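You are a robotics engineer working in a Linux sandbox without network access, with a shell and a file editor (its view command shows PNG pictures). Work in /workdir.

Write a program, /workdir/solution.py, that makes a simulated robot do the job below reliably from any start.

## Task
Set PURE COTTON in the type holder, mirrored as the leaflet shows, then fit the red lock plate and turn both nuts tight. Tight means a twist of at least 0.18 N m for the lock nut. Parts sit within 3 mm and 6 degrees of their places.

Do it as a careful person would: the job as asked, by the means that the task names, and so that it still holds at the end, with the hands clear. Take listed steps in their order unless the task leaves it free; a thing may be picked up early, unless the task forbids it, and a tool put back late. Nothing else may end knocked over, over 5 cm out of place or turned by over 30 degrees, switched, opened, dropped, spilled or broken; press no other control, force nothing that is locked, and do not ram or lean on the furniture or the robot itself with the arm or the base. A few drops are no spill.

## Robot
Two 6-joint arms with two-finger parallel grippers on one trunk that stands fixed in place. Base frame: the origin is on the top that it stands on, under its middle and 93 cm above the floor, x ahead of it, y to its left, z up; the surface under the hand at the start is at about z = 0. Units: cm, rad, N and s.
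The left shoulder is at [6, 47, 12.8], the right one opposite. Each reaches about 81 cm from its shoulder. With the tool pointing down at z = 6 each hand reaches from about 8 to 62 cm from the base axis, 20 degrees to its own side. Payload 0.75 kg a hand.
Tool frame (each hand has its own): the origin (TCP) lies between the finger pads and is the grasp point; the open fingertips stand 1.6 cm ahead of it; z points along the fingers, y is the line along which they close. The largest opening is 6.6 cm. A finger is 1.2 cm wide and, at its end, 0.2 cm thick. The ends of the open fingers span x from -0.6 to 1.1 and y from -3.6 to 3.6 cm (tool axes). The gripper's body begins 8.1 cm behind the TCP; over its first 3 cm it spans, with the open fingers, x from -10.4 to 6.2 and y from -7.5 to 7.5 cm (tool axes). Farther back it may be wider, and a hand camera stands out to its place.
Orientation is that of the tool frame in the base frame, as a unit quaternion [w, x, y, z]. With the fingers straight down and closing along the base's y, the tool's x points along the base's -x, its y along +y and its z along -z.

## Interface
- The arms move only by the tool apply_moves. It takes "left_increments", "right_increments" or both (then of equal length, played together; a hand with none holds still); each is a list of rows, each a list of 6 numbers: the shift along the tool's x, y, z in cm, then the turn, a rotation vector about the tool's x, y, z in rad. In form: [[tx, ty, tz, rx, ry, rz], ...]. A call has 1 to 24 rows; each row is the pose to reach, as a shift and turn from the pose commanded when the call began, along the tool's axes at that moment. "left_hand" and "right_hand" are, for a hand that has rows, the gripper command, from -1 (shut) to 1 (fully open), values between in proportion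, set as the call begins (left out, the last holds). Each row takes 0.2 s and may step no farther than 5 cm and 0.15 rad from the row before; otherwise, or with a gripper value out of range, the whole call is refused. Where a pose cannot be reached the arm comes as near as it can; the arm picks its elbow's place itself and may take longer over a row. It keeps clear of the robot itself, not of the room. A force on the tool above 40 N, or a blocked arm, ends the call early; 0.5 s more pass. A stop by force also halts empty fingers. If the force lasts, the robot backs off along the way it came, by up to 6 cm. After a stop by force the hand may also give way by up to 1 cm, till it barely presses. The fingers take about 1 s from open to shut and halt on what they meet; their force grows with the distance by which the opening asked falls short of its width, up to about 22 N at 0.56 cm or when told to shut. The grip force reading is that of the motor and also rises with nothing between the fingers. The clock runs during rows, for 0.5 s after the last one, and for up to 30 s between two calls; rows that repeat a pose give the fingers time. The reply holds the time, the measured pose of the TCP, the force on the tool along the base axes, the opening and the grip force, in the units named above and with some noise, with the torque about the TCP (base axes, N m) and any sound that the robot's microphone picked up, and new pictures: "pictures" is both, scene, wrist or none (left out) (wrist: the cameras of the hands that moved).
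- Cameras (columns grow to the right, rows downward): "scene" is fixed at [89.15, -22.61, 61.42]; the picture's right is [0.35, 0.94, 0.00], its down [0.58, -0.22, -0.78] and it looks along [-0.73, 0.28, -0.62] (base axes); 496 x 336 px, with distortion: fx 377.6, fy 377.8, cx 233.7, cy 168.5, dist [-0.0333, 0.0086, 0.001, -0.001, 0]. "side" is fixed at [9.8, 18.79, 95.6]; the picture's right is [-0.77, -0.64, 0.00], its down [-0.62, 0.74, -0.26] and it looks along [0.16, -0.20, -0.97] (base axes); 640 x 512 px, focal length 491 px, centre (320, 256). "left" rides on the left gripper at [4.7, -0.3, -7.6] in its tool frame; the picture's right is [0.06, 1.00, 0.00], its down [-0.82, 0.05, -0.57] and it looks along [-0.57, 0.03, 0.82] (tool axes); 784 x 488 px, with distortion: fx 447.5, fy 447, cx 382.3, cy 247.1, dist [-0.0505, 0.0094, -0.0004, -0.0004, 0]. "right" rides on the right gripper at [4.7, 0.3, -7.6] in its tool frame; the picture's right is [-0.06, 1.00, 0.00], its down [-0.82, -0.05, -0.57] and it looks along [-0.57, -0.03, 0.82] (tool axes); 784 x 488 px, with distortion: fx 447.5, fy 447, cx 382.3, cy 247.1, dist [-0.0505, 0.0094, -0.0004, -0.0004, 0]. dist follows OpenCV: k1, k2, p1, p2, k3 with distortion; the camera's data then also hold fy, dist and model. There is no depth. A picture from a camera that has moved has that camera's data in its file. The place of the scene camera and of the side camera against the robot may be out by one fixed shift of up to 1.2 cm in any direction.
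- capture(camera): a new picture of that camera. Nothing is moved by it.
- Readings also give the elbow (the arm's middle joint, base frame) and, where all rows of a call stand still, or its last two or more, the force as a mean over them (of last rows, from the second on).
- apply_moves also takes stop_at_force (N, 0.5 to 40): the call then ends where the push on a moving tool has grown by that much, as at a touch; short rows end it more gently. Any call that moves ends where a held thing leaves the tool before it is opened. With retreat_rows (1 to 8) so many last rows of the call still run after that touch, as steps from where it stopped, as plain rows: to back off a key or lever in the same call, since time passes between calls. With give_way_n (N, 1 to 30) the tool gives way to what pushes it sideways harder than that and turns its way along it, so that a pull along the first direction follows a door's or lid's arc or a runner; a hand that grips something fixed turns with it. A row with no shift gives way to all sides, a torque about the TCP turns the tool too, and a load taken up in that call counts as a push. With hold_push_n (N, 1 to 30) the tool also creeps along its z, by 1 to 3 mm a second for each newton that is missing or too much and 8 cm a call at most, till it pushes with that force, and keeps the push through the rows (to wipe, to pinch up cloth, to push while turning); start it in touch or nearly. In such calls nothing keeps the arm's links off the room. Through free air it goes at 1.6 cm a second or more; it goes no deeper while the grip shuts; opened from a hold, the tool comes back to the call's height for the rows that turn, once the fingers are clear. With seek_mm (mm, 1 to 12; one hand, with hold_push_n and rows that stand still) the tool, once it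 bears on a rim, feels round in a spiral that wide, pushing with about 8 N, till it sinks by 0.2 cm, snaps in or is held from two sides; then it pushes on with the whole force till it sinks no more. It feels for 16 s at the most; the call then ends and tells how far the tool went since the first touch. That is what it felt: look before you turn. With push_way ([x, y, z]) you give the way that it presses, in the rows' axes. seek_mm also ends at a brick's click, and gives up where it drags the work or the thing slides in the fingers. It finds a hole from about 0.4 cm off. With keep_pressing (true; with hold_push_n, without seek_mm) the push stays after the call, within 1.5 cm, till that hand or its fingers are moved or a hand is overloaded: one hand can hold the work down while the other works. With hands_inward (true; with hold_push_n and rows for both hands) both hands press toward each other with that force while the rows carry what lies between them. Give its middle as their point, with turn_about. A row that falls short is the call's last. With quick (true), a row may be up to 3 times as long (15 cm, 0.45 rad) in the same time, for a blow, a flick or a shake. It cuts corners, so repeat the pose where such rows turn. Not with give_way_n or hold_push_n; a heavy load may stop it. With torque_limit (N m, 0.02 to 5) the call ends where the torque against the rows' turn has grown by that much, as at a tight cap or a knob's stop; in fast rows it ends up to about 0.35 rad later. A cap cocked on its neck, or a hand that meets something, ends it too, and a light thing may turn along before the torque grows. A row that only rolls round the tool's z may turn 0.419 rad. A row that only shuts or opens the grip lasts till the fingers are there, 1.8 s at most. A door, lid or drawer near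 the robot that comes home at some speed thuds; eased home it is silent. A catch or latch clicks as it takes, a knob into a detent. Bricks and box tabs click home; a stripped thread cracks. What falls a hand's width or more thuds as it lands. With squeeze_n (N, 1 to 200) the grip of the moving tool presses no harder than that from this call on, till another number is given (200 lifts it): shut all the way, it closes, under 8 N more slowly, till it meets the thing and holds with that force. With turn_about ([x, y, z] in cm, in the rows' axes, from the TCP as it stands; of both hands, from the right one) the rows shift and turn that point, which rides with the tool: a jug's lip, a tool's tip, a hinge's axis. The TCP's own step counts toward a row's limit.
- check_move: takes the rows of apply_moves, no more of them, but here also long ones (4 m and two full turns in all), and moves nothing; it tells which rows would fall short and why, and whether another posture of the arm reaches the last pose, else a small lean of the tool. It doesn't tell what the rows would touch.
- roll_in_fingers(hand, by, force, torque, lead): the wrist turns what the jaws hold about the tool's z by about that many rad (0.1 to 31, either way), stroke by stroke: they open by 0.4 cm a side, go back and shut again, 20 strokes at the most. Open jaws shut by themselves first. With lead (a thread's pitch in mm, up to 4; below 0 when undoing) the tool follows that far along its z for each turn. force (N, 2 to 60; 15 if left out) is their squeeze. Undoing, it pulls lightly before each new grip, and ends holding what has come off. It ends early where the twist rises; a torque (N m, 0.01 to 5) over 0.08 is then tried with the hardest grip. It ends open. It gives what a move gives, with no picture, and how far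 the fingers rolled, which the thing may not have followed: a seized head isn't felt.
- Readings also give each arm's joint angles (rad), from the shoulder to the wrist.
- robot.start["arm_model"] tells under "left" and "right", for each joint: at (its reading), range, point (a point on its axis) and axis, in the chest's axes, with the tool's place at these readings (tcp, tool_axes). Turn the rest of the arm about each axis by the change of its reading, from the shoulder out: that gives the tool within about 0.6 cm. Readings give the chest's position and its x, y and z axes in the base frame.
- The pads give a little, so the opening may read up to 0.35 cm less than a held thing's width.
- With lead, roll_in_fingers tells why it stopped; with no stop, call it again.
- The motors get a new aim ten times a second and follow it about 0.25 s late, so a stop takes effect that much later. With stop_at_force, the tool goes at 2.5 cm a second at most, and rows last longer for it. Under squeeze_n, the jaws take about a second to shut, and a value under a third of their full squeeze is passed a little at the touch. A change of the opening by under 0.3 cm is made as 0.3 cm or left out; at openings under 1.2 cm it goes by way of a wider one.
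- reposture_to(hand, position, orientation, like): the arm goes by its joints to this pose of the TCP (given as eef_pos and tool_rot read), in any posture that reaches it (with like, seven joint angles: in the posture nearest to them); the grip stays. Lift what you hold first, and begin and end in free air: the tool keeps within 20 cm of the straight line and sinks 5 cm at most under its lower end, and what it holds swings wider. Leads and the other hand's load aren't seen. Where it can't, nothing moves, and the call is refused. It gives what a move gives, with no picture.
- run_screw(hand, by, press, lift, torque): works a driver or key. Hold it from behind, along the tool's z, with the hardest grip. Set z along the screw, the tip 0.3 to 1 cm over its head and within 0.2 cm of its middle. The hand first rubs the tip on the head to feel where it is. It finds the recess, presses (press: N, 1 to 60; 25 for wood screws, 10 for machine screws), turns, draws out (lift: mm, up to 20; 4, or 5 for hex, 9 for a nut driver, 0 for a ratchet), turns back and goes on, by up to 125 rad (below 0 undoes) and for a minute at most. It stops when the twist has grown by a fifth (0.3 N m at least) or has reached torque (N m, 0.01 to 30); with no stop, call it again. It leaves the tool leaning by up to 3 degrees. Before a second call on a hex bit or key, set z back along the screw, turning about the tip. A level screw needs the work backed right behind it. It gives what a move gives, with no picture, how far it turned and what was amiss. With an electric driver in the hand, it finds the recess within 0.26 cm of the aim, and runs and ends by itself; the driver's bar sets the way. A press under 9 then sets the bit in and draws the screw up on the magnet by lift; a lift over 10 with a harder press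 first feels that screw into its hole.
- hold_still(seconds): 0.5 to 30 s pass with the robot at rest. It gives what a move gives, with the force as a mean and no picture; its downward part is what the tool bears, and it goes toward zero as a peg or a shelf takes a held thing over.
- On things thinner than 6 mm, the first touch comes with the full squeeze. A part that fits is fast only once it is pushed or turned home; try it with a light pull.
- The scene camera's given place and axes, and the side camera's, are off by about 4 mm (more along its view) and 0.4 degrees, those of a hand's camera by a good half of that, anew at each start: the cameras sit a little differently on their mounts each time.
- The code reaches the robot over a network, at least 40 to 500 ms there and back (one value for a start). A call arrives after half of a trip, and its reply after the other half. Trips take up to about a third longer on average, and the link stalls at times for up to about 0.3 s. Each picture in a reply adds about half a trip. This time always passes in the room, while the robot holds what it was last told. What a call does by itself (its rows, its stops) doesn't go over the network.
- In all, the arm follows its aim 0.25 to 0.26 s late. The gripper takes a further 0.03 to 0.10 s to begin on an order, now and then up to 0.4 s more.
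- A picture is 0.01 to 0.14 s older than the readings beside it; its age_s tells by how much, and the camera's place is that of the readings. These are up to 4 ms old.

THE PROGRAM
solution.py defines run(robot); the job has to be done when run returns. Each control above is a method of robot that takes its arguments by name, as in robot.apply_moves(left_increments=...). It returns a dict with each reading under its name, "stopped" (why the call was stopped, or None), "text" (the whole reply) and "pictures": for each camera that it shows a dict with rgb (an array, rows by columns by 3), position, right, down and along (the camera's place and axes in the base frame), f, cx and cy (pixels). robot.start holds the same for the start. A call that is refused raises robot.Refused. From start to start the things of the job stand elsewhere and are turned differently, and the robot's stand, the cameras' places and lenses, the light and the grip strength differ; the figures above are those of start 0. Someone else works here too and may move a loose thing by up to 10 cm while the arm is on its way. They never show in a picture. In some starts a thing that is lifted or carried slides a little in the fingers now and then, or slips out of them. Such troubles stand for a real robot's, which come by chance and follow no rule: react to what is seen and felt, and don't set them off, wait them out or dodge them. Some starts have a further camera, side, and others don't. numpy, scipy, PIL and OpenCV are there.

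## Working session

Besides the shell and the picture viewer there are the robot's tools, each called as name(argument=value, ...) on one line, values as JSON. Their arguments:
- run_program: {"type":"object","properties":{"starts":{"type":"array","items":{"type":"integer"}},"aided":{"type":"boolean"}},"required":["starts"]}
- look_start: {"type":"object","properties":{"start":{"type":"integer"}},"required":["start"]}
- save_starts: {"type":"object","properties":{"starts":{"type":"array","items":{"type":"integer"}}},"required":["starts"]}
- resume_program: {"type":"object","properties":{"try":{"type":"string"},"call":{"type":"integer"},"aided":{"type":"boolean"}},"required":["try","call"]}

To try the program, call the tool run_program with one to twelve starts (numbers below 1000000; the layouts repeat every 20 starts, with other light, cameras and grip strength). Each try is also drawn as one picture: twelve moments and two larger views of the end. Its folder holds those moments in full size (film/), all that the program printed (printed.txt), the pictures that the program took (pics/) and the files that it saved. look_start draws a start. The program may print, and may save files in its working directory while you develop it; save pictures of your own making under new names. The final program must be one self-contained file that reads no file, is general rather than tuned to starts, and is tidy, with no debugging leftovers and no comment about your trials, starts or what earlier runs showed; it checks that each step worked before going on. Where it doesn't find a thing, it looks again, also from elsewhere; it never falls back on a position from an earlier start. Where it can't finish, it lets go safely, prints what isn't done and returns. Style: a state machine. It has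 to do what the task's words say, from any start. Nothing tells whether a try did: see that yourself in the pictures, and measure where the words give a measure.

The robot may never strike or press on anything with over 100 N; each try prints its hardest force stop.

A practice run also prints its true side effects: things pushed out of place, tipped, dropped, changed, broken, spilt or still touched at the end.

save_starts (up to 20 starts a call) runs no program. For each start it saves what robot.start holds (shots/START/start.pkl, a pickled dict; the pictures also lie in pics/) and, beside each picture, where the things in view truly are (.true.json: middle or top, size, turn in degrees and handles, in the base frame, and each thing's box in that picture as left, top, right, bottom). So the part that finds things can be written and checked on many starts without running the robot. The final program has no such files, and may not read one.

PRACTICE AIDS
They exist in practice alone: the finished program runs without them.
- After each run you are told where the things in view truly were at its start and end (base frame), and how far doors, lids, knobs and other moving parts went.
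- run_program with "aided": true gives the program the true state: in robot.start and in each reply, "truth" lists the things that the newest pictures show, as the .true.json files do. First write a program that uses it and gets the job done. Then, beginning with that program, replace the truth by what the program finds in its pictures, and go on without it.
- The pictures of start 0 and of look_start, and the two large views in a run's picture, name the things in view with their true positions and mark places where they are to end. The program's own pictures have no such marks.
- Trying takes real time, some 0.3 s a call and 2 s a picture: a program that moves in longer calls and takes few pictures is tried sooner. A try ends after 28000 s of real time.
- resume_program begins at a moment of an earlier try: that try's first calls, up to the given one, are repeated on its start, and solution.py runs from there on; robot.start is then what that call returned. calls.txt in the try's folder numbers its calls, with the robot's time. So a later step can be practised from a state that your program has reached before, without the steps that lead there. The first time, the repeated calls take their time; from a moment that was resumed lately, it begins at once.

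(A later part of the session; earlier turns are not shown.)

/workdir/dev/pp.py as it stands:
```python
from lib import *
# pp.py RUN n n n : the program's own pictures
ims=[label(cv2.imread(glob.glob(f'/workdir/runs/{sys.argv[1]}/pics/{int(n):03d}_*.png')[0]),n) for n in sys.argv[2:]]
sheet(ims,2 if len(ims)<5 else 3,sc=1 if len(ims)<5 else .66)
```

```bash
cd /workdir && grep capture runs/051_start279/calls.txt | tail -2; python3 dev/pp.py 051_start279 $(grep capture runs/051_start279/calls.txt | tail -2 | cut -d' ' -f1) ; ls -la view/a.png; cmp solution.py runs/051_start279/solution.py && echo "final file is the one that ran"
```

```text
608 1138.3 s capture
610 1141.7 s capture
-rw-r--r-- 1 agent agent 768388 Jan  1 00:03 view/a.png
final file is the one that ran
Traceback (most recent call last):
  File "/workdir/dev/pp.py", line 3, in <module>
    ims=[label(cv2.imread(glob.glob(f'/workdir/runs/{sys.argv[1]}/pics/{int(n):03d}_*.png')[0]),n) for n in sys.argv[2:]]
                          ~~~~~~~~~~~~~~~~~~~~~~~~~~~~~~~~~~~~~~~~~~~~~~~~~~~~~~~~~~~~~~~~~^^^
IndexError: list index out of range
```

View /workdir/view/a.png

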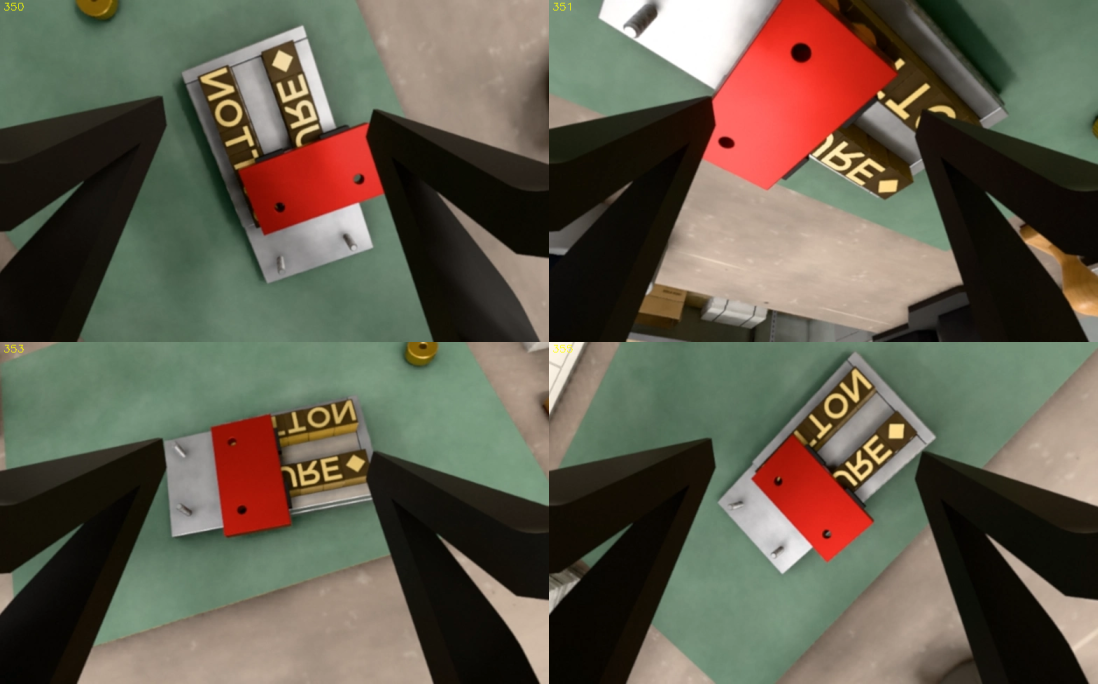

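```bash
cd /workdir && ls runs/051_start279/pics | tail -6; ls runs/051_start279/pics | wc -l; ls runs/051_start279/film
```

```text
661_right.json
661_right.png
667_right.json
667_right.png
669_right.json
669_right.png
318
00_0s.png
01_38s.png
02_89s.png
03_128s.png
04_180s.png
05_252s.png
06_395s.png
07_548s.png
08_682s.png
09_799s.png
10_987s.png
11_1148s.png
```

View /workdir/runs/051_start279/film.png

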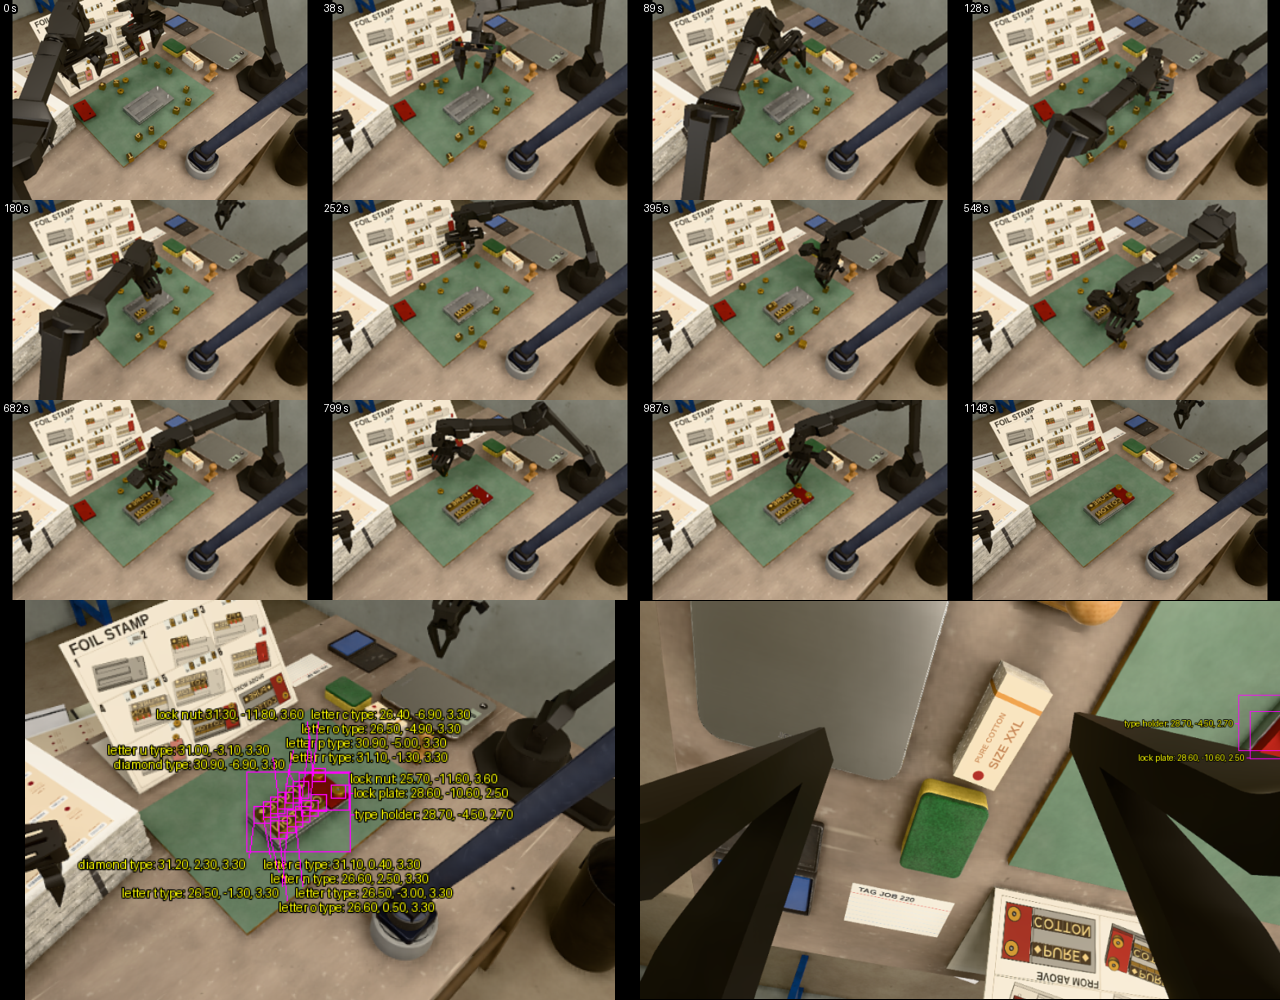

